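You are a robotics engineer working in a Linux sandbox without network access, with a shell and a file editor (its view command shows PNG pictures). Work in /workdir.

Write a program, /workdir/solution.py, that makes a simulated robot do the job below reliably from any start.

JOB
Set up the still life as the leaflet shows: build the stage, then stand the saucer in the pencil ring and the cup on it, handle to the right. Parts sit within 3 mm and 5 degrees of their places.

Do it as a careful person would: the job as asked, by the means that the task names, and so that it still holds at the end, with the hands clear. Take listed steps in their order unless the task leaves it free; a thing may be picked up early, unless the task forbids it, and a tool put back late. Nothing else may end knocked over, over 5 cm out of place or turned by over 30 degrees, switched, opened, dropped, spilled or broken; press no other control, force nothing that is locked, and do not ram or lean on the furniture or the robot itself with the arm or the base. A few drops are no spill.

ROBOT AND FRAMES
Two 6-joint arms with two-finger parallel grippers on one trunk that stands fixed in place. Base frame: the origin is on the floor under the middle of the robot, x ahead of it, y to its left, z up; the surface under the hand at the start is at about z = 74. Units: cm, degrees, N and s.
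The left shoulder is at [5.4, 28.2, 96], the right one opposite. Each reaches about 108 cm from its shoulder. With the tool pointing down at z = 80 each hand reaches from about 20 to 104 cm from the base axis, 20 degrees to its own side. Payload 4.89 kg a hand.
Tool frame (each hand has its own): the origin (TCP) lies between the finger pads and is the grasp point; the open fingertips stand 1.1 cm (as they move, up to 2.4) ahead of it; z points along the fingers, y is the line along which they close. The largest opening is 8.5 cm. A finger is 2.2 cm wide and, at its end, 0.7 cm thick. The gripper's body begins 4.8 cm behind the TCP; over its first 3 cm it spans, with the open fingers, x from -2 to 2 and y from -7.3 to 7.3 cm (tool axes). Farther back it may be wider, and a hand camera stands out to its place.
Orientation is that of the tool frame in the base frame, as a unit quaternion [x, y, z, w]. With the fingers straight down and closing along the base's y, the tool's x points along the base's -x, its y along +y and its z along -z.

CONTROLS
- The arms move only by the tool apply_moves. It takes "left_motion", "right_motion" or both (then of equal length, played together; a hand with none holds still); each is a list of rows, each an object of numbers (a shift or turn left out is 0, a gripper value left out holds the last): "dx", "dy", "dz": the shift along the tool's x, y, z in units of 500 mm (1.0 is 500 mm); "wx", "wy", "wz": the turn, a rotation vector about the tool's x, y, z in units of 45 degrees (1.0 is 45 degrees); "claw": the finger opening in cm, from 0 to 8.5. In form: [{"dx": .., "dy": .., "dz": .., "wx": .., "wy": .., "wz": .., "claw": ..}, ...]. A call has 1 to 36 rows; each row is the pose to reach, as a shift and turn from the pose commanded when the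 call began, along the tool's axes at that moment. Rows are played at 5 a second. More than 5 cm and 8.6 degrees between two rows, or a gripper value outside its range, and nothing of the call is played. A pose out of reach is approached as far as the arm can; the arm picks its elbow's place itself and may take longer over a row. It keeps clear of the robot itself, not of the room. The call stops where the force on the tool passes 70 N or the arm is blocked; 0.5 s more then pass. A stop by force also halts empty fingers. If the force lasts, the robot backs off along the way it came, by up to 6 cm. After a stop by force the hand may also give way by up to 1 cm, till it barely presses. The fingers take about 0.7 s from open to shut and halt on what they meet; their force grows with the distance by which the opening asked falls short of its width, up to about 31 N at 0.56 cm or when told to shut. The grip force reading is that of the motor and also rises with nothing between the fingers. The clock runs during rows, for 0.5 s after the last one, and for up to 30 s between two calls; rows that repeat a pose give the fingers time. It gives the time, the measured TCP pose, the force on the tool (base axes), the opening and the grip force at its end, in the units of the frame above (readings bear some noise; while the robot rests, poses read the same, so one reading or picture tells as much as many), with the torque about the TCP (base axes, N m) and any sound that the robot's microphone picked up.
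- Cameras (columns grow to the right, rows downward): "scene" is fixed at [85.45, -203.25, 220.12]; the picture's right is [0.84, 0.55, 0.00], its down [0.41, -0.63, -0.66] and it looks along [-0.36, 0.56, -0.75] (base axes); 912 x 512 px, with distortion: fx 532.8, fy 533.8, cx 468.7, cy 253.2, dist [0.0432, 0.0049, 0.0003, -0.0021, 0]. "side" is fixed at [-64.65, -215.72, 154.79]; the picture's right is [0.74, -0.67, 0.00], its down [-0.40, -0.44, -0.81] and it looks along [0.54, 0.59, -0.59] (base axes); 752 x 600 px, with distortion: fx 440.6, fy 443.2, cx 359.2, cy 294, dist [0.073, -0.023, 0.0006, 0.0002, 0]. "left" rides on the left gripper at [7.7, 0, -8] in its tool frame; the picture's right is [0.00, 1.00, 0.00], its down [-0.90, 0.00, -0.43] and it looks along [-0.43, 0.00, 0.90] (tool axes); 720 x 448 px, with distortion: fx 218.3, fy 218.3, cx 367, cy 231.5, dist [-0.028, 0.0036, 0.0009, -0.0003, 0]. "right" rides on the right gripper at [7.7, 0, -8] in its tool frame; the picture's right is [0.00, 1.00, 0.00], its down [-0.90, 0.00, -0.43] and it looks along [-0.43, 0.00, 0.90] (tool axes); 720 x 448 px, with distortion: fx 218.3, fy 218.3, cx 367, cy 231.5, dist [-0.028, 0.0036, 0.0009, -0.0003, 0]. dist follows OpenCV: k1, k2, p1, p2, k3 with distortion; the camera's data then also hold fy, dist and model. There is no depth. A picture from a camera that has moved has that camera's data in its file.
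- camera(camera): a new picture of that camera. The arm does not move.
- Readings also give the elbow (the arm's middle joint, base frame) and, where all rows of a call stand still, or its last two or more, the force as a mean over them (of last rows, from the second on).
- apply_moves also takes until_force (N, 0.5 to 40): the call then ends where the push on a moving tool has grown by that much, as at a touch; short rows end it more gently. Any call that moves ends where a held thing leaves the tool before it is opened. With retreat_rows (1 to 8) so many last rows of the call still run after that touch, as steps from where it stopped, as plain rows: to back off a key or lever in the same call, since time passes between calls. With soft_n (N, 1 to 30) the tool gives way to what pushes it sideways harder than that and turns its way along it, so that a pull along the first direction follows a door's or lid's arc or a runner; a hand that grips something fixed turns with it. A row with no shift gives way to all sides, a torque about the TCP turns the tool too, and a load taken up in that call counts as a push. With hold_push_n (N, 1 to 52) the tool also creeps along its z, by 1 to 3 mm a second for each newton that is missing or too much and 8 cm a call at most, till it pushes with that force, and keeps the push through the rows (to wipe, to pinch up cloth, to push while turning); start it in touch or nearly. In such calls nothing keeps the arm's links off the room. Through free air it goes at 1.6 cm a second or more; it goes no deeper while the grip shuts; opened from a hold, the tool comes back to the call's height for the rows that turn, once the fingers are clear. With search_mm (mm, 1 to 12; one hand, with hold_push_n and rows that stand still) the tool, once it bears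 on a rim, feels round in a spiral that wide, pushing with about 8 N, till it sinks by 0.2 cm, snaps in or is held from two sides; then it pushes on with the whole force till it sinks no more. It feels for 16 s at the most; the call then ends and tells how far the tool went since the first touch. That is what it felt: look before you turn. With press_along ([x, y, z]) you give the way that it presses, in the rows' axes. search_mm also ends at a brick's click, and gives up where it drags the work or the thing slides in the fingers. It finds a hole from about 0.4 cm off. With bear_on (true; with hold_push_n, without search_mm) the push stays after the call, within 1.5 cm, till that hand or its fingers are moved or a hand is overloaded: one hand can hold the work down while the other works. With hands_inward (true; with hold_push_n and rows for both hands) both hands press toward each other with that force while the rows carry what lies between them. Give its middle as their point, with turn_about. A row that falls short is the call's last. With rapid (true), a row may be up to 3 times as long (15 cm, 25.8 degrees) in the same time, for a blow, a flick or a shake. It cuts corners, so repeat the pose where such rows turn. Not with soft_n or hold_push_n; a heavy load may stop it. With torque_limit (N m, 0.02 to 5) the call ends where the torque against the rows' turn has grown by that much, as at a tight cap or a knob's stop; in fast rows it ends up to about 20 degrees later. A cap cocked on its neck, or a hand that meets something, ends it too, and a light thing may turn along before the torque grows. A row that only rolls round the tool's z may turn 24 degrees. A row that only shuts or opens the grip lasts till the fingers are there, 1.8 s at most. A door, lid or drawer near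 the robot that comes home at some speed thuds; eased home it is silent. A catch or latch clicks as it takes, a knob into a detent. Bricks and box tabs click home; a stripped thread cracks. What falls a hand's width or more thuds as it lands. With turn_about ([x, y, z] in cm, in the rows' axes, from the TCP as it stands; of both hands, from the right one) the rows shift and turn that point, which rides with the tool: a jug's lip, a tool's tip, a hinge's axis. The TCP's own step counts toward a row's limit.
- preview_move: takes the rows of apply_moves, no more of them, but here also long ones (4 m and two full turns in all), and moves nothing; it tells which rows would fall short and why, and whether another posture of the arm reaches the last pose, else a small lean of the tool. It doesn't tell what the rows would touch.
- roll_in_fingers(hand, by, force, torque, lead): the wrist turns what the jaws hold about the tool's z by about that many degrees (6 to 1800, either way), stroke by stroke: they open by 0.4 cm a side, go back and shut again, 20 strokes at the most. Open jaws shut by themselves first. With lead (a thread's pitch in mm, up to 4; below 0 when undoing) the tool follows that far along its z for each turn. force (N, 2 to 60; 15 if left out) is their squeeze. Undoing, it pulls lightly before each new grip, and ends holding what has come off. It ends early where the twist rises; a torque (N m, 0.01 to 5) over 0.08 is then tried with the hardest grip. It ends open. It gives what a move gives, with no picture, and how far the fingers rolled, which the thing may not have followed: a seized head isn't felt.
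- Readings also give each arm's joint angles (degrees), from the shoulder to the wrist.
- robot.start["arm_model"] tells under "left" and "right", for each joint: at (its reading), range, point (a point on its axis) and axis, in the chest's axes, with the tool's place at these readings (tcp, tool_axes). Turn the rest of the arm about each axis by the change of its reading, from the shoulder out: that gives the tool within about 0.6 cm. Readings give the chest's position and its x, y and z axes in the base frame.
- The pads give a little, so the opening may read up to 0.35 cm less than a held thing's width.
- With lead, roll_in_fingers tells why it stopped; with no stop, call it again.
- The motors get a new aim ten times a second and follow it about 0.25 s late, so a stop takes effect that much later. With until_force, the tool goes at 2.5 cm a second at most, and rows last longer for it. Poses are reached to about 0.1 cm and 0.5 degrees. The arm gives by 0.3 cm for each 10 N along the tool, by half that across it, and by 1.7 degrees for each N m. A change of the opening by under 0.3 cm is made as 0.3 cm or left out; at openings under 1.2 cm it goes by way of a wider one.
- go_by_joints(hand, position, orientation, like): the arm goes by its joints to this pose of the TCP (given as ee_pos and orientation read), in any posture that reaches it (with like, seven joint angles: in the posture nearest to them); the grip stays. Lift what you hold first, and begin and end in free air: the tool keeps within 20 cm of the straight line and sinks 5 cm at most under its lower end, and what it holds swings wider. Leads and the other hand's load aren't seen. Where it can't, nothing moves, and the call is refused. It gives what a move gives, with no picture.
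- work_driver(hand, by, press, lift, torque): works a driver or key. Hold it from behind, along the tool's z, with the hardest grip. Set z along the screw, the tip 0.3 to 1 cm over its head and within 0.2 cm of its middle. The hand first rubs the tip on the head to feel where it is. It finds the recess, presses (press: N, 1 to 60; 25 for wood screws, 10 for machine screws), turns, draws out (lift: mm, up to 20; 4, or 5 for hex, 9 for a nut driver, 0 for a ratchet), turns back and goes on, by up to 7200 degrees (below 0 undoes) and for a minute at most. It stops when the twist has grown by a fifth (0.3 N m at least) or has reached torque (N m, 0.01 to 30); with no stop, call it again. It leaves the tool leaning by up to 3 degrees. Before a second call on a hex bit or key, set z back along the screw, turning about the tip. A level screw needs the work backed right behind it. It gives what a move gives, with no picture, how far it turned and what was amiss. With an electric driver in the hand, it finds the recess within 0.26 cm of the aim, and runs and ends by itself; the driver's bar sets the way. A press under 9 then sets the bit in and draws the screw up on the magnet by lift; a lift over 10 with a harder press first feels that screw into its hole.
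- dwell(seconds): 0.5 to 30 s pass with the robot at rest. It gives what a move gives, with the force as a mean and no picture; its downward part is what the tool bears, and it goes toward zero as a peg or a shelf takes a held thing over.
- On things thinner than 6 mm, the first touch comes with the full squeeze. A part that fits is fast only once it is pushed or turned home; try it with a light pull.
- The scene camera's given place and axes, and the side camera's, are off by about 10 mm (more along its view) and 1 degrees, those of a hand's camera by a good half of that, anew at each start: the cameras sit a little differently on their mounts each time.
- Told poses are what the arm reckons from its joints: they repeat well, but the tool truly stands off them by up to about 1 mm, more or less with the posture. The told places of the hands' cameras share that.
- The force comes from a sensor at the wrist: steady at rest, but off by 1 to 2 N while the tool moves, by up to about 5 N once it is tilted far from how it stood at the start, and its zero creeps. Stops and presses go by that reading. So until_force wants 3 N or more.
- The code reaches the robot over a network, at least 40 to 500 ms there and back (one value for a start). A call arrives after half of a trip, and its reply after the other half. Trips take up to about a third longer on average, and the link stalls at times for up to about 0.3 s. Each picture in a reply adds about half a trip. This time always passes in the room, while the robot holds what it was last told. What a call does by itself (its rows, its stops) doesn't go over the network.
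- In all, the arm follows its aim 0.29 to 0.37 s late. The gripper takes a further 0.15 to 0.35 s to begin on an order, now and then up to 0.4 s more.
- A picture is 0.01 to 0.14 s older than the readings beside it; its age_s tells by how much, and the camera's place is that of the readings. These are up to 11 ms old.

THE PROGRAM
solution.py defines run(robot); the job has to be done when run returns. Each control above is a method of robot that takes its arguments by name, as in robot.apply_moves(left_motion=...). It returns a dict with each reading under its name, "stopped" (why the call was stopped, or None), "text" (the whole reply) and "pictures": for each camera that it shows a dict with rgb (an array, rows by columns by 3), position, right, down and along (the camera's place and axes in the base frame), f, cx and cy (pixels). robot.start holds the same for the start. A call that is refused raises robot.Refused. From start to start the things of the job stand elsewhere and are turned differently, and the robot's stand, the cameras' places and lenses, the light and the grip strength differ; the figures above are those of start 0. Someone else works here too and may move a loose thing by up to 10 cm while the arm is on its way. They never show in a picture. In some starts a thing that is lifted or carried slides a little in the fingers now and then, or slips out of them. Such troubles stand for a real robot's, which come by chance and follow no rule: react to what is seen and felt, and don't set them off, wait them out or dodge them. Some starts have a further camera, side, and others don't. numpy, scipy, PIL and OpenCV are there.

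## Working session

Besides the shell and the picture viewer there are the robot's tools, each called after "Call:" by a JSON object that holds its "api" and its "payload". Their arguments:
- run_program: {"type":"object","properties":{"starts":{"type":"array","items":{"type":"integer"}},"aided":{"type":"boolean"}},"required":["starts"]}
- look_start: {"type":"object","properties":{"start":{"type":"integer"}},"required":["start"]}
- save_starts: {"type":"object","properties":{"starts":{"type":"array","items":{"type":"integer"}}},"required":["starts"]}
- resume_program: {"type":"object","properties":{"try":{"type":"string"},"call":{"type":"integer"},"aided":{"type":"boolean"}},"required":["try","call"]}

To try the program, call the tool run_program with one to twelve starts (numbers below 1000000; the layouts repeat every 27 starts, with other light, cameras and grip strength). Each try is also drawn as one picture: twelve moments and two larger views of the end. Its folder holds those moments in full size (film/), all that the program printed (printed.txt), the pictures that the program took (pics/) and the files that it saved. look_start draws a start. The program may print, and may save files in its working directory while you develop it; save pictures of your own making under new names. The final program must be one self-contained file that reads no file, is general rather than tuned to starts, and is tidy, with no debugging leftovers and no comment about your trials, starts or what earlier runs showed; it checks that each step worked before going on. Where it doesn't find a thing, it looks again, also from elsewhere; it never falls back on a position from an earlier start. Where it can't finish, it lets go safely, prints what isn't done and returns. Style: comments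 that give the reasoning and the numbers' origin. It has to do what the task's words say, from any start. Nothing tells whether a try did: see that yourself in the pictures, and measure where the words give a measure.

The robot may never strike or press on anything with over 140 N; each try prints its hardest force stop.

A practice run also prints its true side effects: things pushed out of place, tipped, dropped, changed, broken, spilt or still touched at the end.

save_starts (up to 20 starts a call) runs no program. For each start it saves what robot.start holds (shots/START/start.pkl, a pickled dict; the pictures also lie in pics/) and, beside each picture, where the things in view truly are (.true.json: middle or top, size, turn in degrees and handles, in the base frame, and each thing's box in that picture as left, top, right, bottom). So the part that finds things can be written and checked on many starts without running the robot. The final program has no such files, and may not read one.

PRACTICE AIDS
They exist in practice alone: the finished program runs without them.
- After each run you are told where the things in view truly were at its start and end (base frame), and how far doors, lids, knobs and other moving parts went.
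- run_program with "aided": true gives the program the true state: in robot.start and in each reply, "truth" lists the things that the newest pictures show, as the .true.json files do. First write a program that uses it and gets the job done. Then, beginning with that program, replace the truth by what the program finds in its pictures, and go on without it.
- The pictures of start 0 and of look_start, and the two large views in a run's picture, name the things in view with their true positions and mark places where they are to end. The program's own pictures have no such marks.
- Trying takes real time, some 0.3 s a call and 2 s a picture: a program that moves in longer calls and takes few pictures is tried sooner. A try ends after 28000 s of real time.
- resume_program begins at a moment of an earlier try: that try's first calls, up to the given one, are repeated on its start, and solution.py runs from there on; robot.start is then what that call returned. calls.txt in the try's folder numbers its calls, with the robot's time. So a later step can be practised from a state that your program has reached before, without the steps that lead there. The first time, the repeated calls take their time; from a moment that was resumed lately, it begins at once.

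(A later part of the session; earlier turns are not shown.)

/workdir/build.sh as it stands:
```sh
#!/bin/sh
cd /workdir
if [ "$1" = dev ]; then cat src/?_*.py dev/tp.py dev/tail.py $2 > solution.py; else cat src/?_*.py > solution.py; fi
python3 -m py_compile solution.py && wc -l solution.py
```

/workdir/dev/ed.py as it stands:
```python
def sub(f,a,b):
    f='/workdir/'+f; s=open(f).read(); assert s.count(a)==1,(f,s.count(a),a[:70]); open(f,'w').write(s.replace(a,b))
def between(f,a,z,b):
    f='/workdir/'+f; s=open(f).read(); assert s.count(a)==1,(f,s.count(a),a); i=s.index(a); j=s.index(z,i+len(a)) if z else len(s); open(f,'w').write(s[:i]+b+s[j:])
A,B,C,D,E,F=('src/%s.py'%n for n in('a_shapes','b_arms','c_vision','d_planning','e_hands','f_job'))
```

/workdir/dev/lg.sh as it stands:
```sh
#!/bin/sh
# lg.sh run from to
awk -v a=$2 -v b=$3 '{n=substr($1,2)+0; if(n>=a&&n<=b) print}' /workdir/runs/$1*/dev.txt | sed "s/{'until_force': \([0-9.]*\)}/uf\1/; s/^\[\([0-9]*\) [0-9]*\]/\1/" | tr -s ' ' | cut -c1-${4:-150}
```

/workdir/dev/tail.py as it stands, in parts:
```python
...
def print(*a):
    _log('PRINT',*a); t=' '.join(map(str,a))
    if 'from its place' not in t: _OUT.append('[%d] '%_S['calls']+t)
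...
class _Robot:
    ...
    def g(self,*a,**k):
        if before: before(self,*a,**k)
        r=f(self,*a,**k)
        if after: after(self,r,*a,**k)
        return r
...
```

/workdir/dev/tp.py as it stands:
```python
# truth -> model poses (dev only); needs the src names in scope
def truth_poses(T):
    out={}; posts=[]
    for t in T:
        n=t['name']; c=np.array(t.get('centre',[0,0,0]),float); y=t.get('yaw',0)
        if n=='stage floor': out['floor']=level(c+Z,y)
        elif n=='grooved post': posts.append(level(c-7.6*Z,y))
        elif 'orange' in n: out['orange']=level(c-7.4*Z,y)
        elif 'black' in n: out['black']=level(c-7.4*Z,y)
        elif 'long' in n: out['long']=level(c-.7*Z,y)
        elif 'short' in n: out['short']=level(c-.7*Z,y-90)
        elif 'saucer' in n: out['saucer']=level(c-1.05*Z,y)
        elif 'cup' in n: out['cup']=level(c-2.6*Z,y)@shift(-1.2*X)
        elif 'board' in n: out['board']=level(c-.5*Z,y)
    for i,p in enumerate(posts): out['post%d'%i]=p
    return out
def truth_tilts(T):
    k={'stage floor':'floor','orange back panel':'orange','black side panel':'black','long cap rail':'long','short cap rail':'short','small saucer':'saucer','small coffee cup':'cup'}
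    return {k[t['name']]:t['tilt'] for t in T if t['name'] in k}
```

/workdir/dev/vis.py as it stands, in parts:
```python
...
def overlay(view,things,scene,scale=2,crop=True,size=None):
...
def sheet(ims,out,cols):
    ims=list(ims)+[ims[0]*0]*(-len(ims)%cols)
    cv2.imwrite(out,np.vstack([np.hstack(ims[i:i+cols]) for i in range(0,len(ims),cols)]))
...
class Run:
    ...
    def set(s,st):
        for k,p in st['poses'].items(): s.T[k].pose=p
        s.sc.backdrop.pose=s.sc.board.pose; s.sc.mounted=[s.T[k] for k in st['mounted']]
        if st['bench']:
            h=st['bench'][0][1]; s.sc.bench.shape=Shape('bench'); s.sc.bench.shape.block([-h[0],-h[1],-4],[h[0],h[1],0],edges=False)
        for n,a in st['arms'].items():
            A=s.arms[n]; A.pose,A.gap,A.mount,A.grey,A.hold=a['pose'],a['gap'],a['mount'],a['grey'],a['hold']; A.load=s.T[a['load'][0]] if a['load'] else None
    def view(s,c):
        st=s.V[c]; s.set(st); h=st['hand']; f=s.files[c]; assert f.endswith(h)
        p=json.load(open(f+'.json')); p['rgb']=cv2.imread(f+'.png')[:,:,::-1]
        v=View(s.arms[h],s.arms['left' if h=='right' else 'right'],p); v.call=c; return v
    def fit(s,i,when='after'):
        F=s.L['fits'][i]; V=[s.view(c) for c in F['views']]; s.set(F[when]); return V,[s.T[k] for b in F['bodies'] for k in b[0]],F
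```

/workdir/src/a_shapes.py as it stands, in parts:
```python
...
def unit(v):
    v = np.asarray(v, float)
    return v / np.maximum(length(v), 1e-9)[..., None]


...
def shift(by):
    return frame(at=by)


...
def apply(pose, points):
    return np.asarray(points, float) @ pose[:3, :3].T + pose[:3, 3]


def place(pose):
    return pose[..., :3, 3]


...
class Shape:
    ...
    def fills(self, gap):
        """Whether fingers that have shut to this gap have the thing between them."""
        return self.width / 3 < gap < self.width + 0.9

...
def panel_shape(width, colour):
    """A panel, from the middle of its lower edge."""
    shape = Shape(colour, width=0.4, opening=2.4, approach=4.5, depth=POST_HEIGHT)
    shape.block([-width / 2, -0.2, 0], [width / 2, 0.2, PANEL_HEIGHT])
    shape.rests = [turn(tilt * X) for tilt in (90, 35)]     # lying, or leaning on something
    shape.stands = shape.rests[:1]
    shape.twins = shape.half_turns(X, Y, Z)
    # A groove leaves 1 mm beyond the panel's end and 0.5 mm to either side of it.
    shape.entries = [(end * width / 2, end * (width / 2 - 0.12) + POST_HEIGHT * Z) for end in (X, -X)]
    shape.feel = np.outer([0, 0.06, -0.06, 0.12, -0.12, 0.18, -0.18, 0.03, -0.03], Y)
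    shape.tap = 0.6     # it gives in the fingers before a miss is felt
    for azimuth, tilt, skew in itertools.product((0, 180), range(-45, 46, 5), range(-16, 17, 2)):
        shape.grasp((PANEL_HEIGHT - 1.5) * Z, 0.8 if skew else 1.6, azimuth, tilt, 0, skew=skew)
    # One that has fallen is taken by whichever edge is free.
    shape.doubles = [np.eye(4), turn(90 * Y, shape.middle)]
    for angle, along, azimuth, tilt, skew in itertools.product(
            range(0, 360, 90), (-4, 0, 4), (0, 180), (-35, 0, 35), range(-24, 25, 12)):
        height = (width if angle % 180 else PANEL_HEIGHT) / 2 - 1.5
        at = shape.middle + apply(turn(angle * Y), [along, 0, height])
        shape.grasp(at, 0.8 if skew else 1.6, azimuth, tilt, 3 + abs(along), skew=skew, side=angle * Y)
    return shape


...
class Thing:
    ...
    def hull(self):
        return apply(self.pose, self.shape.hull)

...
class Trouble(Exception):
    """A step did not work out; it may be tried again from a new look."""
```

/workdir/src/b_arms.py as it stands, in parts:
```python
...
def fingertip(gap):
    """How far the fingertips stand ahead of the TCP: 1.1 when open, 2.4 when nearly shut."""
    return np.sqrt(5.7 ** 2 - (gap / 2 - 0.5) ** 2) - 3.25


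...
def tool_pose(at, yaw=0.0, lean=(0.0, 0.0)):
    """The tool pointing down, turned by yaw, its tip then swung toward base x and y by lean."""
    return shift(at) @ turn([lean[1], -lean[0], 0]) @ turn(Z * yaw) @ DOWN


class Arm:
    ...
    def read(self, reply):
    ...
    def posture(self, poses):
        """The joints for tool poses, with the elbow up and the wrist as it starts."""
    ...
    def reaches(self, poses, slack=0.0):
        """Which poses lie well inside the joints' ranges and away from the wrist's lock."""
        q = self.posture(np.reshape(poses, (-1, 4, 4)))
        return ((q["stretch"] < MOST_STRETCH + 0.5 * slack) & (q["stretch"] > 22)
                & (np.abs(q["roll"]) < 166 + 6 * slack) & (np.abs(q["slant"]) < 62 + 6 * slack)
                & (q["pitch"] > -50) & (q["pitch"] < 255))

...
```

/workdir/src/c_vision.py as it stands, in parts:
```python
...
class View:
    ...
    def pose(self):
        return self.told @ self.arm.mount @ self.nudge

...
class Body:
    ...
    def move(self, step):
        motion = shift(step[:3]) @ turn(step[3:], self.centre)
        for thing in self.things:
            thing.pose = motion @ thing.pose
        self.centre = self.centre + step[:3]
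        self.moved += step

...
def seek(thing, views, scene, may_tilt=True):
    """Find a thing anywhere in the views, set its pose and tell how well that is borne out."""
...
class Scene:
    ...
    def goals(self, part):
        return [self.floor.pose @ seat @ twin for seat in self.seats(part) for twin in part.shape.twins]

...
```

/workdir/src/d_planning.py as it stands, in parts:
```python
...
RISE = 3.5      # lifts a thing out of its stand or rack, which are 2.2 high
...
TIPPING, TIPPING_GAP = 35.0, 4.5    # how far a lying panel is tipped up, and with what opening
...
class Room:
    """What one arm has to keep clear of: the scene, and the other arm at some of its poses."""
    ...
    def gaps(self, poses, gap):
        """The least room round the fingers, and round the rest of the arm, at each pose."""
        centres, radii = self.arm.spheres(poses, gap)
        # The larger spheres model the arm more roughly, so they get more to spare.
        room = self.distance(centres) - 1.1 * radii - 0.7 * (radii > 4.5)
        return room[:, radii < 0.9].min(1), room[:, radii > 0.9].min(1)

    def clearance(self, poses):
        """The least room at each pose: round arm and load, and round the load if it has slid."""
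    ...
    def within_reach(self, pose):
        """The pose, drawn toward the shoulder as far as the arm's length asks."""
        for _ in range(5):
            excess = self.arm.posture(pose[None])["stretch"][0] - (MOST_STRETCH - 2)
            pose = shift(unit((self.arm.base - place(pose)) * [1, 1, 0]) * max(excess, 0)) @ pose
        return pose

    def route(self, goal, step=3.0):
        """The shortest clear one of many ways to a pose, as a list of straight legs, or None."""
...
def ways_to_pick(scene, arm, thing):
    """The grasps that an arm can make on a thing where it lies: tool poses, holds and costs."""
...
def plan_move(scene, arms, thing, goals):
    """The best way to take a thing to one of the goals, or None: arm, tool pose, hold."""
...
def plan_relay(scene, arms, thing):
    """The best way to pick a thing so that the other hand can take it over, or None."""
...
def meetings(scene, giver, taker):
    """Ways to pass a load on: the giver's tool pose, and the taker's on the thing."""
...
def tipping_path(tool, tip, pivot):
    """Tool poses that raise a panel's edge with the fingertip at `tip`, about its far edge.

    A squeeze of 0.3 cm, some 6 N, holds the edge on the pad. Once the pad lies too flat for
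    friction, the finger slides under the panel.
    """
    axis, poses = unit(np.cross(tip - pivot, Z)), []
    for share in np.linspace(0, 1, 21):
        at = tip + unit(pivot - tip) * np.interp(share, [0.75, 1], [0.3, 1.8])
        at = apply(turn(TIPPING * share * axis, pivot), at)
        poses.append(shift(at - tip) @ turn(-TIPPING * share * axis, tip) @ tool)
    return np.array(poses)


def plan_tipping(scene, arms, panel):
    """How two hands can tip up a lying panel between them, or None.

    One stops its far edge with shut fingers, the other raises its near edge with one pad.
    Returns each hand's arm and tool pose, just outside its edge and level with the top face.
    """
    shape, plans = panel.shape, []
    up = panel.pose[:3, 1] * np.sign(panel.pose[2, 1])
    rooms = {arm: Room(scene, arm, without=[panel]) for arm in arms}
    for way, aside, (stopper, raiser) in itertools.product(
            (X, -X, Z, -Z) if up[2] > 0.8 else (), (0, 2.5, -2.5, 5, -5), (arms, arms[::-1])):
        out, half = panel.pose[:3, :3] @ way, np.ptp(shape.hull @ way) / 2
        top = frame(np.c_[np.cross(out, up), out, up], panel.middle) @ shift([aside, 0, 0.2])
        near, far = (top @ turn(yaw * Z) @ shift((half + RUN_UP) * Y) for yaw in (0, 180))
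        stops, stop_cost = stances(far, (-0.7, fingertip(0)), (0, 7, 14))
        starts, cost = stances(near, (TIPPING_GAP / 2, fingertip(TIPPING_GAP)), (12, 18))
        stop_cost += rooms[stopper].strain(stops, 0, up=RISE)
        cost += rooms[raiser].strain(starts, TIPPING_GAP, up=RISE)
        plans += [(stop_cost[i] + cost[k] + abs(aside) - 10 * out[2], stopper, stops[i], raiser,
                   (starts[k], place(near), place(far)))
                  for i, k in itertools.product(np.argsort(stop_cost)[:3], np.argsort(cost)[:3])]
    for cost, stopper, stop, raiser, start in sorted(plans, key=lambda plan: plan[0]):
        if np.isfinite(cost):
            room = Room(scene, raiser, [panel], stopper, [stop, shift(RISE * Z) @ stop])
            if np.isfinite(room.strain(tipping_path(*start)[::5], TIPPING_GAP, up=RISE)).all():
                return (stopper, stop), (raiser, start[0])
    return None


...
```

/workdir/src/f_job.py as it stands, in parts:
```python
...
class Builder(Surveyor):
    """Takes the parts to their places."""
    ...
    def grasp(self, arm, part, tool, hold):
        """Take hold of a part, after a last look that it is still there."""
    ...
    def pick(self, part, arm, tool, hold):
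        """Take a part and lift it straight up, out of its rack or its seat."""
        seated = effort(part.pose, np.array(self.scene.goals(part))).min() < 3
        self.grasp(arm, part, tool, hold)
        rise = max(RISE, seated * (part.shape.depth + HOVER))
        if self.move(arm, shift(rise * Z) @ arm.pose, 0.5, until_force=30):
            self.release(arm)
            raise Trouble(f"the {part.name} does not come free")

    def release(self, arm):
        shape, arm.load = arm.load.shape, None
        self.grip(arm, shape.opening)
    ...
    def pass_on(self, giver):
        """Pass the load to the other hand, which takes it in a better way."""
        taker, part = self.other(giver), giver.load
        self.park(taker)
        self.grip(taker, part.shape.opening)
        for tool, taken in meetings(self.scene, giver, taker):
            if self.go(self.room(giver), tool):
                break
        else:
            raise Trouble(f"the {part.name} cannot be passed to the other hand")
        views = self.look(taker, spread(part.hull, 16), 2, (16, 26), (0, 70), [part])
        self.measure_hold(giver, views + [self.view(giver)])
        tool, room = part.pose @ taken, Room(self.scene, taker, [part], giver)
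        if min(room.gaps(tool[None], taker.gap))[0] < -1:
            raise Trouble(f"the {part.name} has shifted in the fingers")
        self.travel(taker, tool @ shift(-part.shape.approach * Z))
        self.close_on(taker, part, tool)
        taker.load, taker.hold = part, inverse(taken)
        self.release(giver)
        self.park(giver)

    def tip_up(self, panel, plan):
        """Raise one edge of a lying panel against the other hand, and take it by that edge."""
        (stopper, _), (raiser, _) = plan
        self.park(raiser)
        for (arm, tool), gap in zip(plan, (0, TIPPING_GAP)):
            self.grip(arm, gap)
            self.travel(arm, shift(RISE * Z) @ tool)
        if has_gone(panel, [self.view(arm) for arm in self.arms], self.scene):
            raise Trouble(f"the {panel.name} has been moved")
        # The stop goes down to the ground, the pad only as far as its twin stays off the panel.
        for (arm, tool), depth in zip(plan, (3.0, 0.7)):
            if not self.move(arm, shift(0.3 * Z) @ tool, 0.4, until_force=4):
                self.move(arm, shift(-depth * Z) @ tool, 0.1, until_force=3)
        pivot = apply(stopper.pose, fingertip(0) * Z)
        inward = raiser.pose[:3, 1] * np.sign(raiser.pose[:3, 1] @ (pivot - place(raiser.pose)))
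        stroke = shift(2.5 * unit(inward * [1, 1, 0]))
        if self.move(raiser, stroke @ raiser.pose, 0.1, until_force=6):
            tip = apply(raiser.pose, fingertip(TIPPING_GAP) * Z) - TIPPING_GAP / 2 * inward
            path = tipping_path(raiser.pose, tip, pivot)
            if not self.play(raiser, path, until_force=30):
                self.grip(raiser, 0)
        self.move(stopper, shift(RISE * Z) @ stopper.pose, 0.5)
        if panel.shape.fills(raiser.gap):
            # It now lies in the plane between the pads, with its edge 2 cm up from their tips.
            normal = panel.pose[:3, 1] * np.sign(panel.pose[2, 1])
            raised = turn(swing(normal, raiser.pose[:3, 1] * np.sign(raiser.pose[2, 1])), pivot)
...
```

```bash
cd /workdir && cat > dev/pplan.py <<'E'
# pplan.py RUN:fit ... : seek again and tell which plans exist
exec(open('/workdir/dev/vis.py').read())
ims=[]
for a in sys.argv[1:]:
    r,i=a.split(':'); R=Run(r); V,(t,),F=R.fit(int(i),'before'); sc=R.sc; arms=list(R.arms.values())
    q=seek(t,V,sc); ims+=[overlay(v,[t],sc,2,True,240) for v in V[:3]]
    print(a,t.name,round(q,2),t.middle,'normal',t.pose[:3,1]*np.sign(t.pose[2,1]),'z',t.hull[:,2].min().round(1),t.hull[:,2].max().round(1))
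    t0=time.time(); print('   picks',[len(ways_to_pick(sc,A,t)[2]) for A in arms],end=' ')
    for n,f in dict(move=lambda:plan_move(sc,arms,t,sc.goals(t)),relay=lambda:plan_relay(sc,arms,t),tip=lambda:plan_tipping(sc,arms,t)).items():
        print(n,bool(f()),'%.1fs'%(time.time()-t0),end='; ')
    print()
    if os.environ.get('X'): exec(open(os.environ['X']).read())
sheet(ims,'/tmp/v/a.png',6)
E
grep "seek.*black" runs/020_start1/dev.txt | tail -2 | cut -c1-100; python3 dev/pplan.py 020_start1:68 020_start2:66 020_start4:72 020_start6:65 020_start3:48 020_start4:53 020_start5:51 020_start1:49 020_start2:49 020_start6:49
```

```text
[434 1164] seek#91 black side panel [429, 431, 434] 0.39 black err [ 0.68 -1.52 -5.84] [-74.8 -35.8 
[451 1217] seek#93 black side panel [447, 449, 451] 0.36 black err [ 0.72 -1.56 -5.8 ] [-73.9 -35.8 
020_start1:68 black side panel 0.7 [74.81 18.12 81.86] normal [-0.13  0.87  0.47] z 75.2 88.5
   picks [276, 241] move True 0.4s; relay True 0.7s; tip False 0.7s; 
020_start2:66 black side panel 0.74 [72.43 25.36 81.35] normal [-0.14  0.81  0.57] z 75.1 87.6
   picks [206, 236] move True 0.3s; relay True 0.6s; tip False 0.6s; 
020_start4:72 black side panel 0.69 [76.05 24.61 81.94] normal [-0.03  0.91  0.41] z 75.1 88.8
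   picks [148, 217] move True 0.3s; relay True 0.6s; tip False 0.6s; 
020_start6:65 black side panel 0.74 [74.68 20.18 77.67] normal [-0.01 -0.01  1.  ] z 77.4 78.0
   picks [0, 0] move False 0.0s; relay False 0.1s; tip True 0.5s; 
020_start3:48 orange back panel 0.69 [ 97.64 -20.13  76.53] normal [0.11 0.11 0.99] z 74.4 78.6
   picks [0, 0] move False 0.0s; relay False 0.0s; tip False 0.2s; 
020_start4:53 orange back panel 0.76 [98.93  8.36 78.01] normal [-0.27 -0.01  0.96] z 75.2 80.8
   picks [0, 0] move False 0.0s; relay False 0.0s; tip True 0.3s; 
020_start5:51 orange back panel 0.74 [ 98.86 -20.12  76.67] normal [0.1  0.12 0.99] z 74.7 78.7
   picks [0, 0] move False 0.1s; relay False 0.1s; tip False 0.3s; 
020_start1:49 orange back panel 0.84 [ 85.8  -26.03  76.57] normal [-0.11  0.03  0.99] z 75.2 77.9
   picks [0, 0] move False 0.0s; relay False 0.0s; tip True 0.4s; 
020_start2:49 orange back panel 0.78 [ 84.82 -17.06  76.56] normal [-0.12  0.03  0.99] z 75.2 78.0
   picks [0, 0] move False 0.0s; relay False 0.0s; tip True 0.4s; 
020_start6:49 orange back panel 0.78 [ 86.08 -28.53  76.58] normal [-0.17 -0.01  0.98] z 75.1 78.1
   picks [0, 0] move False 0.0s; relay False 0.0s; tip True 0.3s; 
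```

```bash
cd /workdir && cat > /tmp/x.py <<'E'
picks=t.pose@np.array([g[0] for g in t.shape.grasps])
for A in arms:
    room=Room(sc,A,without=[t]); ok=A.reaches(picks); f,rst=room.gaps(picks,2.4); q=A.posture(picks)
    print(A.name,len(picks),'reach',ok.sum(),'fing',(f>0).sum(),'rest',(rst>0).sum(),'f&r',((f>0)&(rst>0)).sum(),'ok&r',(ok&(rst>0)).sum())
    for i in np.argsort(-np.minimum(f,rst)-ok*5)[:4]: print(place(picks[i]),picks[i][:3,2],ok[i],f[i].round(2),rst[i].round(2),[round(float(q[k][i])) for k in('stretch','roll','slant','pitch')])
print(apply(sc.board.pose,[[27.5,11.3,2.2],[34.5,14.7,2.2]]),sc.long_rail.hull.min(0),sc.long_rail.hull.max(0)); print(apply(t.pose,[[-9.1,0,0],[9.1,0,0],[9.1,0,14.8],[-9.1,0,14.8]]))
E
X=/tmp/x.py python3 dev/pplan.py 020_start3:48 020_start5:51
```

```text
020_start3:48 orange back panel 0.69 [ 97.65 -20.13  76.53] normal [0.12 0.11 0.99] z 74.4 78.6
   picks [0, 0] move False 0.0s; relay False 0.0s; tip False 0.2s; 
left 1006 reach 12 fing 42 rest 10 f&r 6 ok&r 0
[ 89.94 -19.02  77.98] [ 0.85 -0.17 -0.49] True -0.23 -1.81 [80, 110, 19, 170]
[ 89.94 -19.02  77.98] [ 0.85 -0.17 -0.49] True -0.23 -1.81 [80, -70, 19, 170]
[ 90.42 -15.08  77.47] [ 0.85 -0.17 -0.49] True -0.73 -2.94 [78, 108, 17, 178]
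[ 90.42 -15.08  77.47] [ 0.85 -0.17 -0.49] True -0.73 -3.37 [78, -72, 17, 178]
right 1006 reach 94 fing 42 rest 6 f&r 4 ok&r 0
[ 99.62 -29.65  77.94] [ 0.62  0.62 -0.48] True 0.91 -0.48 [72, -141, 47, 175]
[ 99.62 -29.65  77.94] [ 0.62  0.62 -0.48] True 0.91 -0.48 [72, 39, 47, 175]
[ 89.47 -22.96  78.48] [ 0.85 -0.17 -0.49] True 0.28 -0.73 [62, -88, -17, 205]
[ 89.47 -22.96  78.48] [ 0.85 -0.17 -0.49] True 0.28 -0.73 [62, 92, -17, 205]
[[ 92.02 -26.91  77.51]
 [ 95.32 -33.96  77.51]] [ 58.97 -35.6   75.26] [ 81.1  -31.09  76.77]
[[ 89.27 -28.12  78.42]
 [ 91.43 -10.2   76.12]
 [106.03 -12.15  74.63]
 [103.86 -30.07  76.94]]
020_start5:51 orange back panel 0.74 [ 98.86 -20.12  76.66] normal [0.1  0.12 0.99] z 74.6 78.7
   picks [0, 0] move False 0.1s; relay False 0.1s; tip False 0.3s; 
left 1006 reach 14 fing 62 rest 4 f&r 4 ok&r 0
[101.86 -29.96  78.28] [ 0.06  0.85 -0.52] False 1.33 1.63 [124, 47, 45, 46]
[101.86 -29.96  78.28] [ 0.06  0.85 -0.52] False 1.33 1.63 [124, -133, 45, 46]
[ 91.55 -15.16  77.43] [ 0.86 -0.16 -0.48] True -0.69 -3.69 [79, -71, 17, 176]
[ 91.55 -15.16  77.43] [ 0.86 -0.16 -0.48] True -0.69 -3.69 [79, 109, 17, 176]
right 1006 reach 608 fing 62 rest 6 f&r 6 ok&r 0
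[ 97.9  -29.48  78.61] [ 0.06  0.85 -0.52] True 0.21 -0.7 [80, -12, 57, 88]
[ 93.94 -29.01  78.93] [ 0.06  0.85 -0.52] True -1.42 -0.83 [76, -13, 57, 98]
[ 90.69 -23.04  78.5 ] [ 0.86 -0.16 -0.48] True -0.34 -2.42 [63, -90, -16, 205]
[ 90.69 -23.04  78.5 ] [ 0.86 -0.16 -0.48] True -0.34 -2.42 [63, 90, -16, 205]
[[ 92.72 -25.72  77.44]
 [ 96.17 -32.7   77.44]] [ 81.11 -40.78  75.31] [ 90.31 -19.11  76.98]
[[107.16 -12.03  74.84]
 [105.21 -29.96  77.28]
 [ 90.56 -28.2   78.48]
 [ 92.52 -10.27  76.05]]
```

```bash
cd /workdir && python3 - <<'E'
exec(open('/workdir/dev/ed.py').read())
sub(A,'''(-35, 0, 35), range(-24, 25, 12)):''','''(-35, 0, 35), range(-33, 34, 11)):''')
E
python3 dev/pplan.py 020_start6:65 020_start3:48 020_start4:53 020_start5:51 020_start1:49 020_start2:49 020_start6:49
```

```text
020_start6:65 black side panel 0.73 [74.68 20.18 77.67] normal [-0.01 -0.01  1.  ] z 77.4 78.0
   picks [10, 7] move True 0.1s; relay True 0.2s; tip True 0.6s; 
020_start3:48 orange back panel 0.69 [ 97.64 -20.13  76.53] normal [0.12 0.11 0.99] z 74.4 78.6
   picks [0, 4] move True 0.1s; relay True 0.1s; tip False 0.4s; 
020_start4:53 orange back panel 0.76 [98.93  8.36 78.01] normal [-0.28 -0.01  0.96] z 75.2 80.8
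   picks [1, 0] move True 0.1s; relay True 0.1s; tip True 0.3s; 
020_start5:51 orange back panel 0.74 [ 98.86 -20.12  76.67] normal [0.1  0.12 0.99] z 74.7 78.7
   picks [0, 0] move False 0.1s; relay False 0.1s; tip False 0.3s; 
020_start1:49 orange back panel 0.84 [ 85.8  -26.03  76.57] normal [-0.11  0.03  0.99] z 75.2 77.9
   picks [0, 0] move False 0.0s; relay False 0.1s; tip True 0.5s; 
020_start2:49 orange back panel 0.78 [ 84.82 -17.06  76.57] normal [-0.12  0.03  0.99] z 75.2 78.0
   picks [0, 2] move False 0.1s; relay True 0.1s; tip True 0.5s; 
020_start6:49 orange back panel 0.78 [ 86.07 -28.54  76.59] normal [-0.17 -0.01  0.98] z 75.1 78.1
   picks [0, 0] move False 0.1s; relay False 0.1s; tip True 0.4s; 
```

```bash
cd /workdir && python3 - <<'E'
exec(open('/workdir/dev/ed.py').read())
sub(A,'''            range(0, 360, 90), (-4, 0, 4), (0, 180), (-35, 0, 35), range(-33, 34, 11)):''','''            range(0, 360, 90), (-5, -2.5, 0, 2.5, 5), (0, 180), range(-44, 45, 22), range(-33, 34, 11)):''')
sub(D,'''    A squeeze of 0.3 cm, some 6 N, holds the edge on the pad. Once the pad lies too flat for
    friction, the finger slides under the panel.
''','''    At first the squeeze holds the edge on the pad. Once the pad lies too flat for friction,
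    the finger slides under the panel.
''')
sub(D,'''np.interp(share, [0.75, 1], [0.3, 1.8])''','''np.interp(share, [0, 0.4, 0.7, 1], [0, 0.1, 0.5, 1.6])''')
sub(D,'''fingertip(TIPPING_GAP)), (12, 18))''','''fingertip(TIPPING_GAP)), (10, 16))''')
between(F,'''        stroke = shift(2.5 * unit(inward * [1, 1, 0]))''','''            tip = apply(raiser''','''        if self.squeeze(raiser, unit(inward * [1, 1, 0])):
''')
sub(F,'''    def tip_up(self, panel, plan):''','''    def squeeze(self, arm, way):
        """Move up to something and press on it with 6 N; False if nothing resists."""
        free = arm.force
        if self.move(arm, shift(2.5 * way) @ arm.pose, 0.1, until_force=6):
            for _ in range(6):
                self.move(arm, shift(0.15 * way) @ arm.pose, 0.1)
                if (free - arm.force) @ way > 6:
                    return True
        return False

    def tip_up(self, panel, plan):''')
E
sed -n '/def squeeze/,/def align/p' src/f_job.py | sed -n 20,34p
python3 dev/resume.py 1 020_start1:169 020_start2:175 020_start6:169 020_start3:174 020_start5:175 && ./build.sh dev /tmp/res.py && python3 dev/pplan.py 020_start5:51 020_start1:49 020_start2:49 020_start6:49
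```

```text
        # The stop goes down to the ground, the pad only as far as its twin stays off the panel.
        for (arm, tool), depth in zip(plan, (3.0, 0.7)):
            if not self.move(arm, shift(0.3 * Z) @ tool, 0.4, until_force=4):
                self.move(arm, shift(-depth * Z) @ tool, 0.1, until_force=3)
        pivot = apply(stopper.pose, fingertip(0) * Z)
        inward = raiser.pose[:3, 1] * np.sign(raiser.pose[:3, 1] @ (pivot - place(raiser.pose)))
        if self.squeeze(raiser, unit(inward * [1, 1, 0])):
            tip = apply(raiser.pose, fingertip(TIPPING_GAP) * Z) - TIPPING_GAP / 2 * inward
            path = tipping_path(raiser.pose, tip, pivot)
            if not self.play(raiser, path, until_force=30):
                self.grip(raiser, 0)
        self.move(stopper, shift(RISE * Z) @ stopper.pose, 0.5)
        if panel.shape.fills(raiser.gap):
            # It now lies in the plane between the pads, with its edge 2 cm up from their tips.
            normal = panel.pose[:3, 1] * np.sign(panel.pose[2, 1])
2568 solution.py
020_start5:51 orange back panel 0.74 [ 98.86 -20.12  76.67] normal [0.1  0.12 0.99] z 74.7 78.7
   picks [0, 6] move False 0.1s; relay True 0.2s; tip False 0.5s; 
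020_start1:49 orange back panel 0.84 [ 85.8  -26.03  76.57] normal [-0.11  0.03  0.99] z 75.2 77.9
   picks [0, 2] move False 0.1s; relay True 0.2s; tip True 0.6s; 
020_start2:49 orange back panel 0.78 [ 84.82 -17.06  76.56] normal [-0.12  0.03  0.99] z 75.2 78.0
   picks [0, 2] move False 0.1s; relay True 0.2s; tip True 0.6s; 
020_start6:49 orange back panel 0.78 [ 86.08 -28.53  76.59] normal [-0.17 -0.01  0.98] z 75.1 78.1
   picks [0, 2] move False 0.1s; relay True 0.2s; tip True 0.4s; 
```

Call:
{"api": "resume_program", "payload": {"try": "020_start1", "call": 169, "aided": true}}

```text
start 1: the program ran to its end; ended at 863 s after 86 calls; force stops 0; side effects: none; picture: runs/021_start1/film.png
truly, at the start (base frame, cm): stage floor middle [71.9, 9.4, 76.2], turned 15.0 degrees; grooved post middle [89.5, 43.4, 84.9], turned -87.0 degrees; grooved post middle [89.9, 36.4, 84.9], turned -87.0 degrees; grooved post middle [90.3, 29.4, 84.9], turned -87.0 degrees; orange back panel middle [96.4, -26.3, 82.6], turned -87.0 degrees; black side panel middle [75.7, 23.3, 82.6], turned 3.0 degrees; long cap rail middle [88.2, -28.5, 75.9], turned -104.0 degrees; short cap rail middle [75.1, 35.7, 75.9], turned 49.0 degrees; small saucer middle [66.2, -18.5, 76.0], turned 44.0 degrees; small coffee cup middle [76.8, -39.5, 77.8], turned -10.0 degrees
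truly, at the end (base frame, cm): stage floor middle [74.2, 4.0, 76.2], turned -87.0 degrees; grooved post middle [65.9, 13.4, 84.9], turned -86.0 degrees; grooved post middle [81.5, 14.2, 84.9], turned -88.0 degrees; grooved post middle [82.4, -5.4, 84.9], turned -177.0 degrees; orange back panel middle [82.0, 4.3, 84.6], turned -87.0 degrees; black side panel middle [75.7, 23.1, 82.6], turned 3.0 degrees; long cap rail middle [88.2, -28.5, 75.9], turned -104.0 degrees; short cap rail middle [75.1, 35.6, 75.9], turned 49.0 degrees; small saucer middle [66.0, -18.5, 75.9], turned 43.0 degrees; small coffee cup middle [76.9, -39.5, 77.8], turned -10.0 degrees
[14] pass on from right
[15] once more: the orange back panel cannot be passed to the other hand
[15] pass on from right
[16] once more: the orange back panel cannot be passed to the other hand
[16] pass on from right
[17] once more: the orange back panel cannot be passed to the other hand
[17] pass on from right
[49] pass on from right
[86] not in place: black side panel, long cap rail, short cap rail, saucer, cup
calls 86 pics 20 cpu 852
```

Call:
{"api": "resume_program", "payload": {"try": "020_start3", "call": 174, "aided": true}}

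```text
start 3: the program ran to its end; ended at 671 s after 73 calls; force stops 0; side effects: none; picture: runs/022_start3/film.png
truly, at the start (base frame, cm): stage floor middle [71.6, -1.5, 76.2], turned -177.0 degrees; grooved post middle [91.6, 39.6, 84.9], turned -91.0 degrees; grooved post middle [91.5, 32.6, 84.9], turned -91.0 degrees; grooved post middle [91.4, 25.6, 84.9], turned -91.0 degrees; orange back panel middle [93.3, -30.4, 82.6], turned -91.0 degrees; black side panel middle [76.3, 20.6, 82.6], turned -1.0 degrees; long cap rail middle [69.9, -33.4, 75.9], turned -5.0 degrees; short cap rail middle [76.1, 33.1, 75.9], turned -27.0 degrees; small saucer middle [72.0, -20.2, 76.2], turned -100.0 degrees; small coffee cup middle [70.3, -48.5, 76.1], turned -33.0 degrees
truly, at the end (base frame, cm): stage floor middle [75.5, 3.6, 76.2], turned -90.0 degrees; grooved post middle [83.3, -6.3, 84.9], turned -90.0 degrees; grooved post middle [83.4, 13.3, 84.9], turned -89.0 degrees; grooved post middle [67.8, 13.4, 84.9], turned -1.0 degrees; orange back panel middle [83.3, 3.5, 84.6], turned -91.0 degrees; black side panel middle [76.3, 20.5, 82.6], turned -1.0 degrees; long cap rail middle [69.9, -33.4, 75.9], turned -5.0 degrees; short cap rail middle [76.1, 33.1, 75.9], turned -27.0 degrees; small saucer middle [72.0, -20.2, 76.2], turned -100.0 degrees; small coffee cup middle [70.3, -48.5, 76.1], turned -33.0 degrees
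[22] once more: there is no clear way for the right arm
[22] pass on from right
[73] not in place: black side panel, long cap rail, short cap rail, saucer, cup
calls 73 pics 15 cpu 13
```

Call:
{"api": "resume_program", "payload": {"try": "020_start5", "call": 175, "aided": true}}

```text
start 5: the program ran to its end; ended at 595 s after 54 calls; force stops 0; side effects: none; picture: runs/023_start5/film.png
truly, at the start (base frame, cm): stage floor middle [75.6, 1.5, 76.2], turned -167.0 degrees; grooved post middle [90.8, 40.8, 84.9], turned -90.0 degrees; grooved post middle [90.9, 33.8, 84.9], turned -90.0 degrees; grooved post middle [91.0, 26.8, 84.9], turned -90.0 degrees; orange back panel middle [94.2, -29.2, 82.6], turned -90.0 degrees; black side panel middle [76.0, 21.4, 82.6], turned 0.0 degrees; long cap rail middle [85.8, -30.0, 75.9], turned -108.0 degrees; short cap rail middle [96.2, 27.0, 75.9], turned -10.0 degrees; small saucer middle [70.0, -20.9, 76.2], turned -118.0 degrees; small coffee cup middle [72.5, -40.2, 77.8], turned 139.0 degrees
truly, at the end (base frame, cm): stage floor middle [75.7, 1.9, 76.2], turned -91.0 degrees; grooved post middle [83.3, -8.0, 84.9], turned -91.0 degrees; grooved post middle [83.6, 11.6, 84.9], turned -91.0 degrees; grooved post middle [68.0, 11.8, 84.9], turned -1.0 degrees; orange back panel middle [83.5, 1.7, 84.6], turned -91.0 degrees; black side panel middle [76.0, 21.4, 82.6], turned 0.0 degrees; long cap rail middle [85.7, -30.0, 75.9], turned -107.0 degrees; short cap rail middle [96.2, 27.0, 75.9], turned -10.0 degrees; small saucer middle [70.0, -20.9, 76.2], turned -118.0 degrees; small coffee cup middle [72.5, -40.2, 77.8], turned 139.0 degrees
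[19] pass on from right
[54] not in place: black side panel, long cap rail, short cap rail, saucer, cup
calls 54 pics 14 cpu 9
```

```bash
cd /workdir && dev/lg.sh 021_start1 6 26 170; cat > /tmp/t.py <<'E'
exec(open('/workdir/dev/vis.py').read())
R=Run('021_start1'); print(sorted(R.V)[:8])
F=[F for F in R.L['fits'] if F['after']['call']<=8][0]; R.set(F['after']); sc=R.sc; t=sc.back_panel; arms=list(R.arms.values())
A,tool,hold=plan_relay(sc,arms,t); O=arms[A is arms[0]]
O.pose=tool_pose([62,38*O.side,112]); A.pose=shift(RISE*Z)@tool; A.load=t; A.hold=hold; A.gap=.4; t.pose=A.pose@hold
room=Room(sc,A,other=O); print(A.name,A.pose,room.clearance(A.pose[None]),{k:v for k,v in A.posture(A.pose[None]).items()},t.hull[:,2].min())
for h in range(0,24,3): p=(shift(h*Z)@A.pose)[None]; print(h,room.clearance(p),A.reaches(p,1))
t0=time.time()
for k,(g,tk) in zip(range(6),meetings(sc,A,O)):
    q=A.posture(g[None]); print(place(g),g[:3,2],[round(float(q[k][0])) for k in('stretch','roll','slant','pitch')],room.route(g,2.5) is not None,round(time.time()-t0,1))
E
python3 /tmp/t.py
```

```text
7 seek#0 orange back panel [2, 4, 7] 0.8 orange err [ 0.01 -0.01 -0.05] [-6.1 82.9 -2.1]
7 grasp right [ 91.01 -35.23 78.45] z [ 0.03 0.82 -0.58] x [-0.99 -0.05 -0.12] skew 33
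8 r 4 2.4 [ 88.83 -13.71 89.19] F [ 0.4 -0.6 -0.7] T [ 0.05 0.02 -0.01] gap 2.4 
10 fit#1 [10] [0.74] orange err [ 0.04 0.05 -0.06] [-5.7 83.1 -1.7]
10 seek#2 orange back panel [10] 0.76 orange err [ 0.04 0.08 -0.09] [-5.6 83.1 -1.7]
12 r 11 uf8 [ 91. -35.17 78.31] F [0.6 1.6 0.7] T [-0.24 0.01 -0.05] gap 2.4 
13 r 4 0 [ 90.98 -35.19 78.42] F [1.4 1.7 4.2] T [0.38 0.12 0.1 ] gap 1.24 
14 r 9 uf30 [ 90.98 -35.08 81.86] F [1. 2.1 2.7] T [ 0.3 0.34 -0.16] gap 0.89 
14 PRINT pass on from right
15 l 4 2.4 [ 61.99 37.94 111.89] F [0.8 0.7 0.4] T [-0.11 0.1 0.01] gap 2.4 
15 PRINT once more: the orange back panel cannot be passed to the other hand
15 PRINT pass on from right
16 l 4 2.4 [ 61.98 37.94 111.89] F [0.7 0.7 0.6] T [-0.11 0.1 0.02] gap 2.4 
16 PRINT once more: the orange back panel cannot be passed to the other hand
16 PRINT pass on from right
17 l 4 2.4 [ 61.98 37.94 111.89] F [0.7 0.6 1. ] T [-0.08 0.09 0.01] gap 2.4 
17 PRINT once more: the orange back panel cannot be passed to the other hand
17 PRINT pass on from right
18 l 4 2.4 [ 61.98 37.94 111.89] F [0.6 0.7 0.4] T [-0.1 0.08 0.01] gap 2.4 
18 PRINT once more: the orange back panel cannot be passed to the other hand
18 PRINT pass on from right
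19 l 4 2.4 [ 61.98 37.94 111.89] F [0.5 0.1 0.5] T [-0.01 0.07 0. ] gap 2.4 
19 PRINT once more: the orange back panel cannot be passed to the other hand
19 PRINT pass on from right
20 l 4 2.4 [ 61.98 37.94 111.89] F [0.5 0.3 0.7] T [-0.04 0.07 0.01] gap 2.4 
20 PRINT once more: the orange back panel cannot be passed to the other hand
20 PRINT pass on from right
21 l 4 2.4 [ 61.98 37.94 111.89] F [0.4 0.4 0.5] T [-0.07 0.06 0.02] gap 2.4 
21 PRINT once more: the orange back panel cannot be passed to the other hand
21 PRINT trouble: the orange back panel could not be set in
22 r 15 uf4 [ 90.93 -35.05 85.56] F [0.5 3. 1.7] T [ 0.25 0.27 -0.11] gap 0.51 
23 r 4 2.4 [ 90.94 -35. 85.47] F [ 0.5 1.8 -0.2] T [-0.17 -0.04 -0.07] gap 2.4 
[2, 4, 7, 10, 28, 29, 32, 33]
right [[ -0.99  -0.13   0.03  91.01]
 [ -0.05   0.57   0.82 -35.23]
 [ -0.12   0.81  -0.58  81.95]
 [  0.     0.     0.     1.  ]] [[-2.25 -0.92]] {'stretch': array([75.04]), 'outward': array([[-0.31, -0.95,  0.  ]]), 'hand': array([[ 90.34, -54.99,  95.91]]), 'wrist': array([[ 81.46, -52.15,  99.52]]), 'elbow': array([[ 42.67, -53.77, 113.97]]), 'pitch': array([90.45]), 'slant': array([51.81]), 'roll': array([-34.64])} 69.73487882373455
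0 [[-2.25 -0.92]] [ True]
3 [[-1.84 -0.75]] [ True]
6 [[-0.04 -0.34]] [ True]
9 [[2.96 1.46]] [ True]
12 [[5.96 4.46]] [ True]
15 [[8.9  7.46]] [ True]
18 [[11.62 10.4 ]] [ True]
21 [[13.44 13.12]] [ True]
[ 67.4  -12.4  102.27] [ 0.05  0.46 -0.89] [58, -111, 27, 115] False 2.4
[ 60.7  -15.74  97.69] [ 0.77  0.32 -0.55] [33, -100, 13, 205] False 4.8
[ 66.52  -2.18 104.84] [ 0.69  0.59 -0.42] [45, -18, 23, 200] False 6.8
[ 65.37 -18.05  99.12] [ 0.47  0.51 -0.72] [42, -129, 32, 163] False 9.0
[ 67.43  -2.25 107.  ] [ 0.49  0.61 -0.62] [51, -40, 29, 167] False 11.1
[ 71.57  -9.09 101.24] [-0.05  0.2  -0.98] [68, -117, 12, 99] False 13.5
```

```bash
cd /workdir && python3 - <<'E'
exec(open('/workdir/dev/ed.py').read())
sub(A,'''        return self.width / 3 < gap < self.width + 0.9''','''        return self.width / 3 < gap < self.width + max(0.9, 0.6 * (self.opening - self.width))''')
sub(F,'''        self.grasp(arm, part, tool, hold)
        rise = max''','''        # Between skewed fingers it turns as it comes up, so its far end stays down for longer.
        dip = (part.hull - apply(tool @ hold, part.shape.hull))[:, 2].max()
        self.grasp(arm, part, tool, hold)
        rise = max''')
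sub(F,'''            raise Trouble(f"the {part.name} does not come free")
''','''            raise Trouble(f"the {part.name} does not come free")
        if dip > 2:
            self.move(arm, self.room(arm).within_reach(shift(dip * Z) @ arm.pose), 0.5, until_force=12)
''')
sub(F,'''        for tool, taken in meetings(self.scene, giver, taker):''','''        for tool, taken in itertools.islice(meetings(self.scene, giver, taker), 12):''')
E
grep -n "dip" src/f_job.py; dev/lg.sh 022_start3 8 24 150
cat > /tmp/ft.py <<'E'

_tk=Builder.take
def _take(s,part):
    plan=part.shape.is_panel and plan_tipping(s.scene,s.arms,part)
    if plan: s.tip_up(part,plan); return plan[1][0]
    return _tk(s,part)
Builder.take=_take
E
python3 dev/resume.py 1 020_start1:169 020_start2:175 020_start6:169 020_start6:376 020_start4:340 020_start2:393 && cat /tmp/ft.py >> /tmp/res.py && ./build.sh dev /tmp/res.py
```

```text
36:        dip = (part.hull - apply(tool @ hold, part.shape.hull))[:, 2].max()
42:        if dip > 2:
43:            self.move(arm, self.room(arm).within_reach(shift(dip * Z) @ arm.pose), 0.5, until_force=12)
10 fit#1 [10] [0.58] orange err [ 0.24 -0.02 0.15] [-15.6 -82.8 5.9]
10 seek#2 orange back panel [10] 0.6 orange err [0.4 0.05 0.08] [-15.7 -83. 5.7]
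12 r 12 uf8 [ 89.56 -24.57 78.83] F [ 0. 1.9 -4.8] T [-0.04 -0.5 -0.21] gap 2.4 
13 r 4 0 [ 89.66 -24.65 79.37] F [0.4 2.3 2.7] T [ 0. -1.08 -0.25] gap 1.25 
14 r 9 uf30 [ 89.69 -24.57 82.38] F [ 0.9 1.6 -3.2] T [ 0.29 -0.97 -0.41] gap 0.65 
16 r 3 uf5 [ 83.44 -2.09 109.78] F [-0.3 -1.2 -1.2] T [ 0.13 -0.02 -0.03] gap 0.41 
21 fit#3 [18, 20, 21] [0.74] floor err [0.11 0.04 0.1 ] [ 0. 0. -0.4]
21 load#4 [18, 20, 21] 0.69 orange err [-0.01 0.03 0.05] [ 6.1 -0.2 -0.3]
21 hold change [0.04 0. 0.5 ] [ 0. -6. -0.]
21 fit#5 [18, 20, 21] [0.7 0.85 0.66 0.62 0.59] orange err [-0.03 0.01 0.14] [ 6.1 -0.1 -0.3] floor err [0.12 0.06 0.1 ] [ 0. 0. -0.4]
22 PRINT once more: there is no clear way for the right arm
22 PRINT pass on from right
23 l 4 2.4 [ 62.16 37.97 111.97] F [ 0.4 -1.5 0. ] T [0.21 0.05 0.01] gap 2.45 
2579 solution.py
```

Call:
{"api": "resume_program", "payload": {"try": "020_start1", "call": 169, "aided": true}}

```text
start 1: the program ran to its end; ended at 717 s after 104 calls; force stops 0; side effects: none; picture: runs/024_start1/film.png
truly, at the start (base frame, cm): stage floor middle [71.9, 9.4, 76.2], turned 15.0 degrees; grooved post middle [89.5, 43.4, 84.9], turned -87.0 degrees; grooved post middle [89.9, 36.4, 84.9], turned -87.0 degrees; grooved post middle [90.3, 29.4, 84.9], turned -87.0 degrees; orange back panel middle [96.4, -26.3, 82.6], turned -87.0 degrees; black side panel middle [75.7, 23.3, 82.6], turned 3.0 degrees; long cap rail middle [88.2, -28.5, 75.9], turned -104.0 degrees; short cap rail middle [75.1, 35.7, 75.9], turned 49.0 degrees; small saucer middle [66.2, -18.5, 76.0], turned 44.0 degrees; small coffee cup middle [76.8, -39.5, 77.8], turned -10.0 degrees
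truly, at the end (base frame, cm): stage floor middle [74.2, 4.0, 76.2], turned -87.0 degrees; grooved post middle [65.9, 13.4, 84.9], turned -86.0 degrees; grooved post middle [81.5, 14.2, 84.9], turned -87.0 degrees; grooved post middle [82.5, -5.4, 84.9], turned -177.0 degrees; orange back panel middle [82.1, 4.3, 84.6], turned -87.0 degrees; black side panel middle [75.7, 23.2, 82.6], turned 3.0 degrees; long cap rail middle [88.2, -28.5, 75.9], turned -104.0 degrees; short cap rail middle [75.1, 35.6, 75.9], turned 49.0 degrees; small saucer middle [66.1, -18.5, 75.9], turned 44.0 degrees; small coffee cup middle [76.9, -39.5, 77.8], turned -10.0 degrees
[7] tip up by right
[27] trouble: the orange back panel did not come up
[44] tip up by right
[65] pass on from right
[104] not in place: black side panel, long cap rail, short cap rail, saucer, cup
calls 104 pics 22 cpu 12
```

Call:
{"api": "resume_program", "payload": {"try": "020_start2", "call": 175, "aided": true}}

```text
start 2: the program ran to its end; ended at 853 s after 141 calls; force stops 0; side effects: none; picture: runs/025_start2/film.png
truly, at the start (base frame, cm): stage floor middle [84.8, 10.2, 76.2], turned 95.0 degrees; grooved post middle [86.1, 51.5, 84.9], turned -86.0 degrees; grooved post middle [86.6, 44.5, 84.9], turned -86.0 degrees; grooved post middle [87.2, 37.5, 84.9], turned -86.0 degrees; orange back panel middle [94.1, -18.1, 82.6], turned -86.0 degrees; black side panel middle [72.6, 31.2, 82.6], turned 4.0 degrees; long cap rail middle [86.8, -23.2, 75.9], turned -106.0 degrees; short cap rail middle [65.9, 44.5, 75.9], turned -11.0 degrees; small saucer middle [67.3, -12.0, 76.2], turned -153.0 degrees; small coffee cup middle [70.7, -29.8, 77.8], turned -65.0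 degrees; still life work board middle [79.1, 11.9, 75.7], turned -86.0 degrees
truly, at the end (base frame, cm): stage floor middle [70.9, 10.3, 76.2], turned -85.0 degrees; grooved post middle [62.4, 19.4, 84.9], turned -84.0 degrees; grooved post middle [77.9, 20.7, 84.9], turned -86.0 degrees; grooved post middle [79.5, 1.2, 84.9], turned 95.0 degrees; orange back panel middle [84.8, -14.4, 76.5], turned -89.0 degrees; black side panel middle [72.6, 31.1, 82.6], turned 4.0 degrees; long cap rail middle [86.8, -23.1, 75.9], turned -106.0 degrees; short cap rail middle [65.9, 44.5, 75.9], turned -11.0 degrees; small saucer middle [67.3, -12.0, 76.2], turned -153.0 degrees; small coffee cup middle [70.7, -29.8, 77.8], turned -65.0 degrees
[6] tip up by right
[27] trouble: the orange back panel did not come up
[44] tip up by right
[65] trouble: the orange back panel did not come up
[81] tip up by right
[102] trouble: the orange back panel did not come up
[119] tip up by right
[140] trouble: the orange back panel did not come up
[141] not in place: orange back panel, black side panel, long cap rail, short cap rail, saucer, cup
calls 141 pics 32 cpu 19
```

```bash
cd /workdir && dev/lg.sh 025_start2 14 26 130;  dev/lg.sh 025_start2 52 64 130; dev/lg.sh 024_start1 52 64 130; python3 - <<'E'
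exec(open('/workdir/dev/vis.py').read())
R=Run('025_start2'); ims=[]
for c in (12,13): ims.append(np.clip(R.view(c).rgb[:,:,::-1]*1.3,0,255).astype(np.uint8))
sheet(ims,'/tmp/v/a.png',2)
E
```

```text
14 l 10 uf4 [84.38 -6.66 79.05] F [0. 0.2 0. ] T [-0.02 -0.01 0. ] gap 0.0 
15 l 35 uf3 [84.42 -6.66 77.66] F [0.1 0.3 1.3] T [-0.07 -0.03 0.01] gap 0.0 stopped in row 17 (left hand): the force on the tool 
16 r 11 uf4 [ 84.74 -24.76 79.75] F [-0.2 0.9 -0.4] T [-0.1 -0.01 -0.01] gap 4.47 
17 r 13 uf3 [ 84.74 -24.69 79.22] F [-0.1 0.5 0. ] T [-0.07 -0.01 0. ] gap 4.47 stopped in row 9 (right hand): the force on the to
18 r 27 uf6 [ 84.71 -24. 79.22] F [ 0. -1.1 -0.5] T [-0.08 0. -0.02] gap 4.53 stopped in row 12 (right hand): the force on the too
22 r 23 uf30 [ 84.61 -19.92 89.48] F [-0.6 1.1 -1.1] T [-0.02 0.01 -0.05] gap 4.47 
23 r 4 0 [ 84.6 -19.92 89.48] F [-0.6 1.2 -0.8] T [-0.06 0.02 -0.05] gap 0.0 
26 l 20 uf12 [84.08 -6.36 90.15] F [-0.2 0.3 -0.7] T [-0.07 -0.06 -0.02] gap 0.0 
52 l 11 uf4 [84.47 -6.06 79.07] F [0.1 0.2 0.3] T [-0.03 0. -0.02] gap 0.0 
53 l 35 uf3 [84.42 -6. 77.66] F [0.5 0.3 1.4] T [-0.02 0.03 0. ] gap 0.0 stopped in row 16 (left hand): the force on the tool chan
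54 r 11 uf4 [ 84.84 -24.07 79.72] F [-0.6 0.9 -0.5] T [-0.12 -0.07 -0.02] gap 4.53 
55 r 12 uf3 [ 84.84 -24.08 79.22] F [-0.4 0.9 0. ] T [-0.12 -0.07 -0.02] gap 4.53 stopped in row 8 (right hand): the force on the 
56 r 27 uf6 [ 84.82 -23.3 79.2 ] F [-0.3 -1.9 -0.8] T [ 0. -0.02 -0.03] gap 4.55 stopped in row 12 (right hand): the force on the 
60 r 23 uf30 [ 84.6 -19.15 89.41] F [-0.7 0.9 -1.2] T [ 0. 0.01 -0.06] gap 4.53 
61 r 4 0 [ 84.6 -19.15 89.41] F [-0.6 1.3 -1.2] T [-0.03 0.01 -0.06] gap 0.0 
64 l 20 uf12 [84.04 -5.82 90.17] F [ 0. 0.2 -0.5] T [-0.03 -0.03 -0.01] gap 0.0 
52 l 11 uf4 [ 84.39 -15.13 79.16] F [0.4 0.8 0.2] T [-0.1 0.04 -0.03] gap 0.0 
53 l 35 uf3 [ 84.39 -15.07 77.85] F [0.7 1. 2.5] T [-0.11 0.09 -0.02] gap 0.0 stopped in row 17 (left hand): the force on the tool
54 r 11 uf4 [ 86.18 -33.05 79.9 ] F [1. 0.3 0.2] T [-0.03 0.07 -0.01] gap 4.56 
55 r 13 uf3 [ 86.21 -33.01 79.22] F [ 1.1 0.3 -0.2] T [-0.01 0.07 -0.01] gap 4.56 stopped in row 11 (right hand): the force on the
56 r 28 uf6 [ 86.13 -31.85 79.27] F [ 0.4 -0.8 -1.1] T [-0.05 -0.02 -0.03] gap 4.56 stopped in row 17 (right hand): the force on t
61 r 23 uf30 [ 85.79 -27.9 89.29] F [ 1.3 1. -0.2] T [-0.13 0.07 0.04] gap 4.56 
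62 r 4 0 [ 85.79 -27.94 89.3 ] F [ 1.9 0.1 -0.5] T [-0.19 0.19 -0.14] gap 0.41 
```

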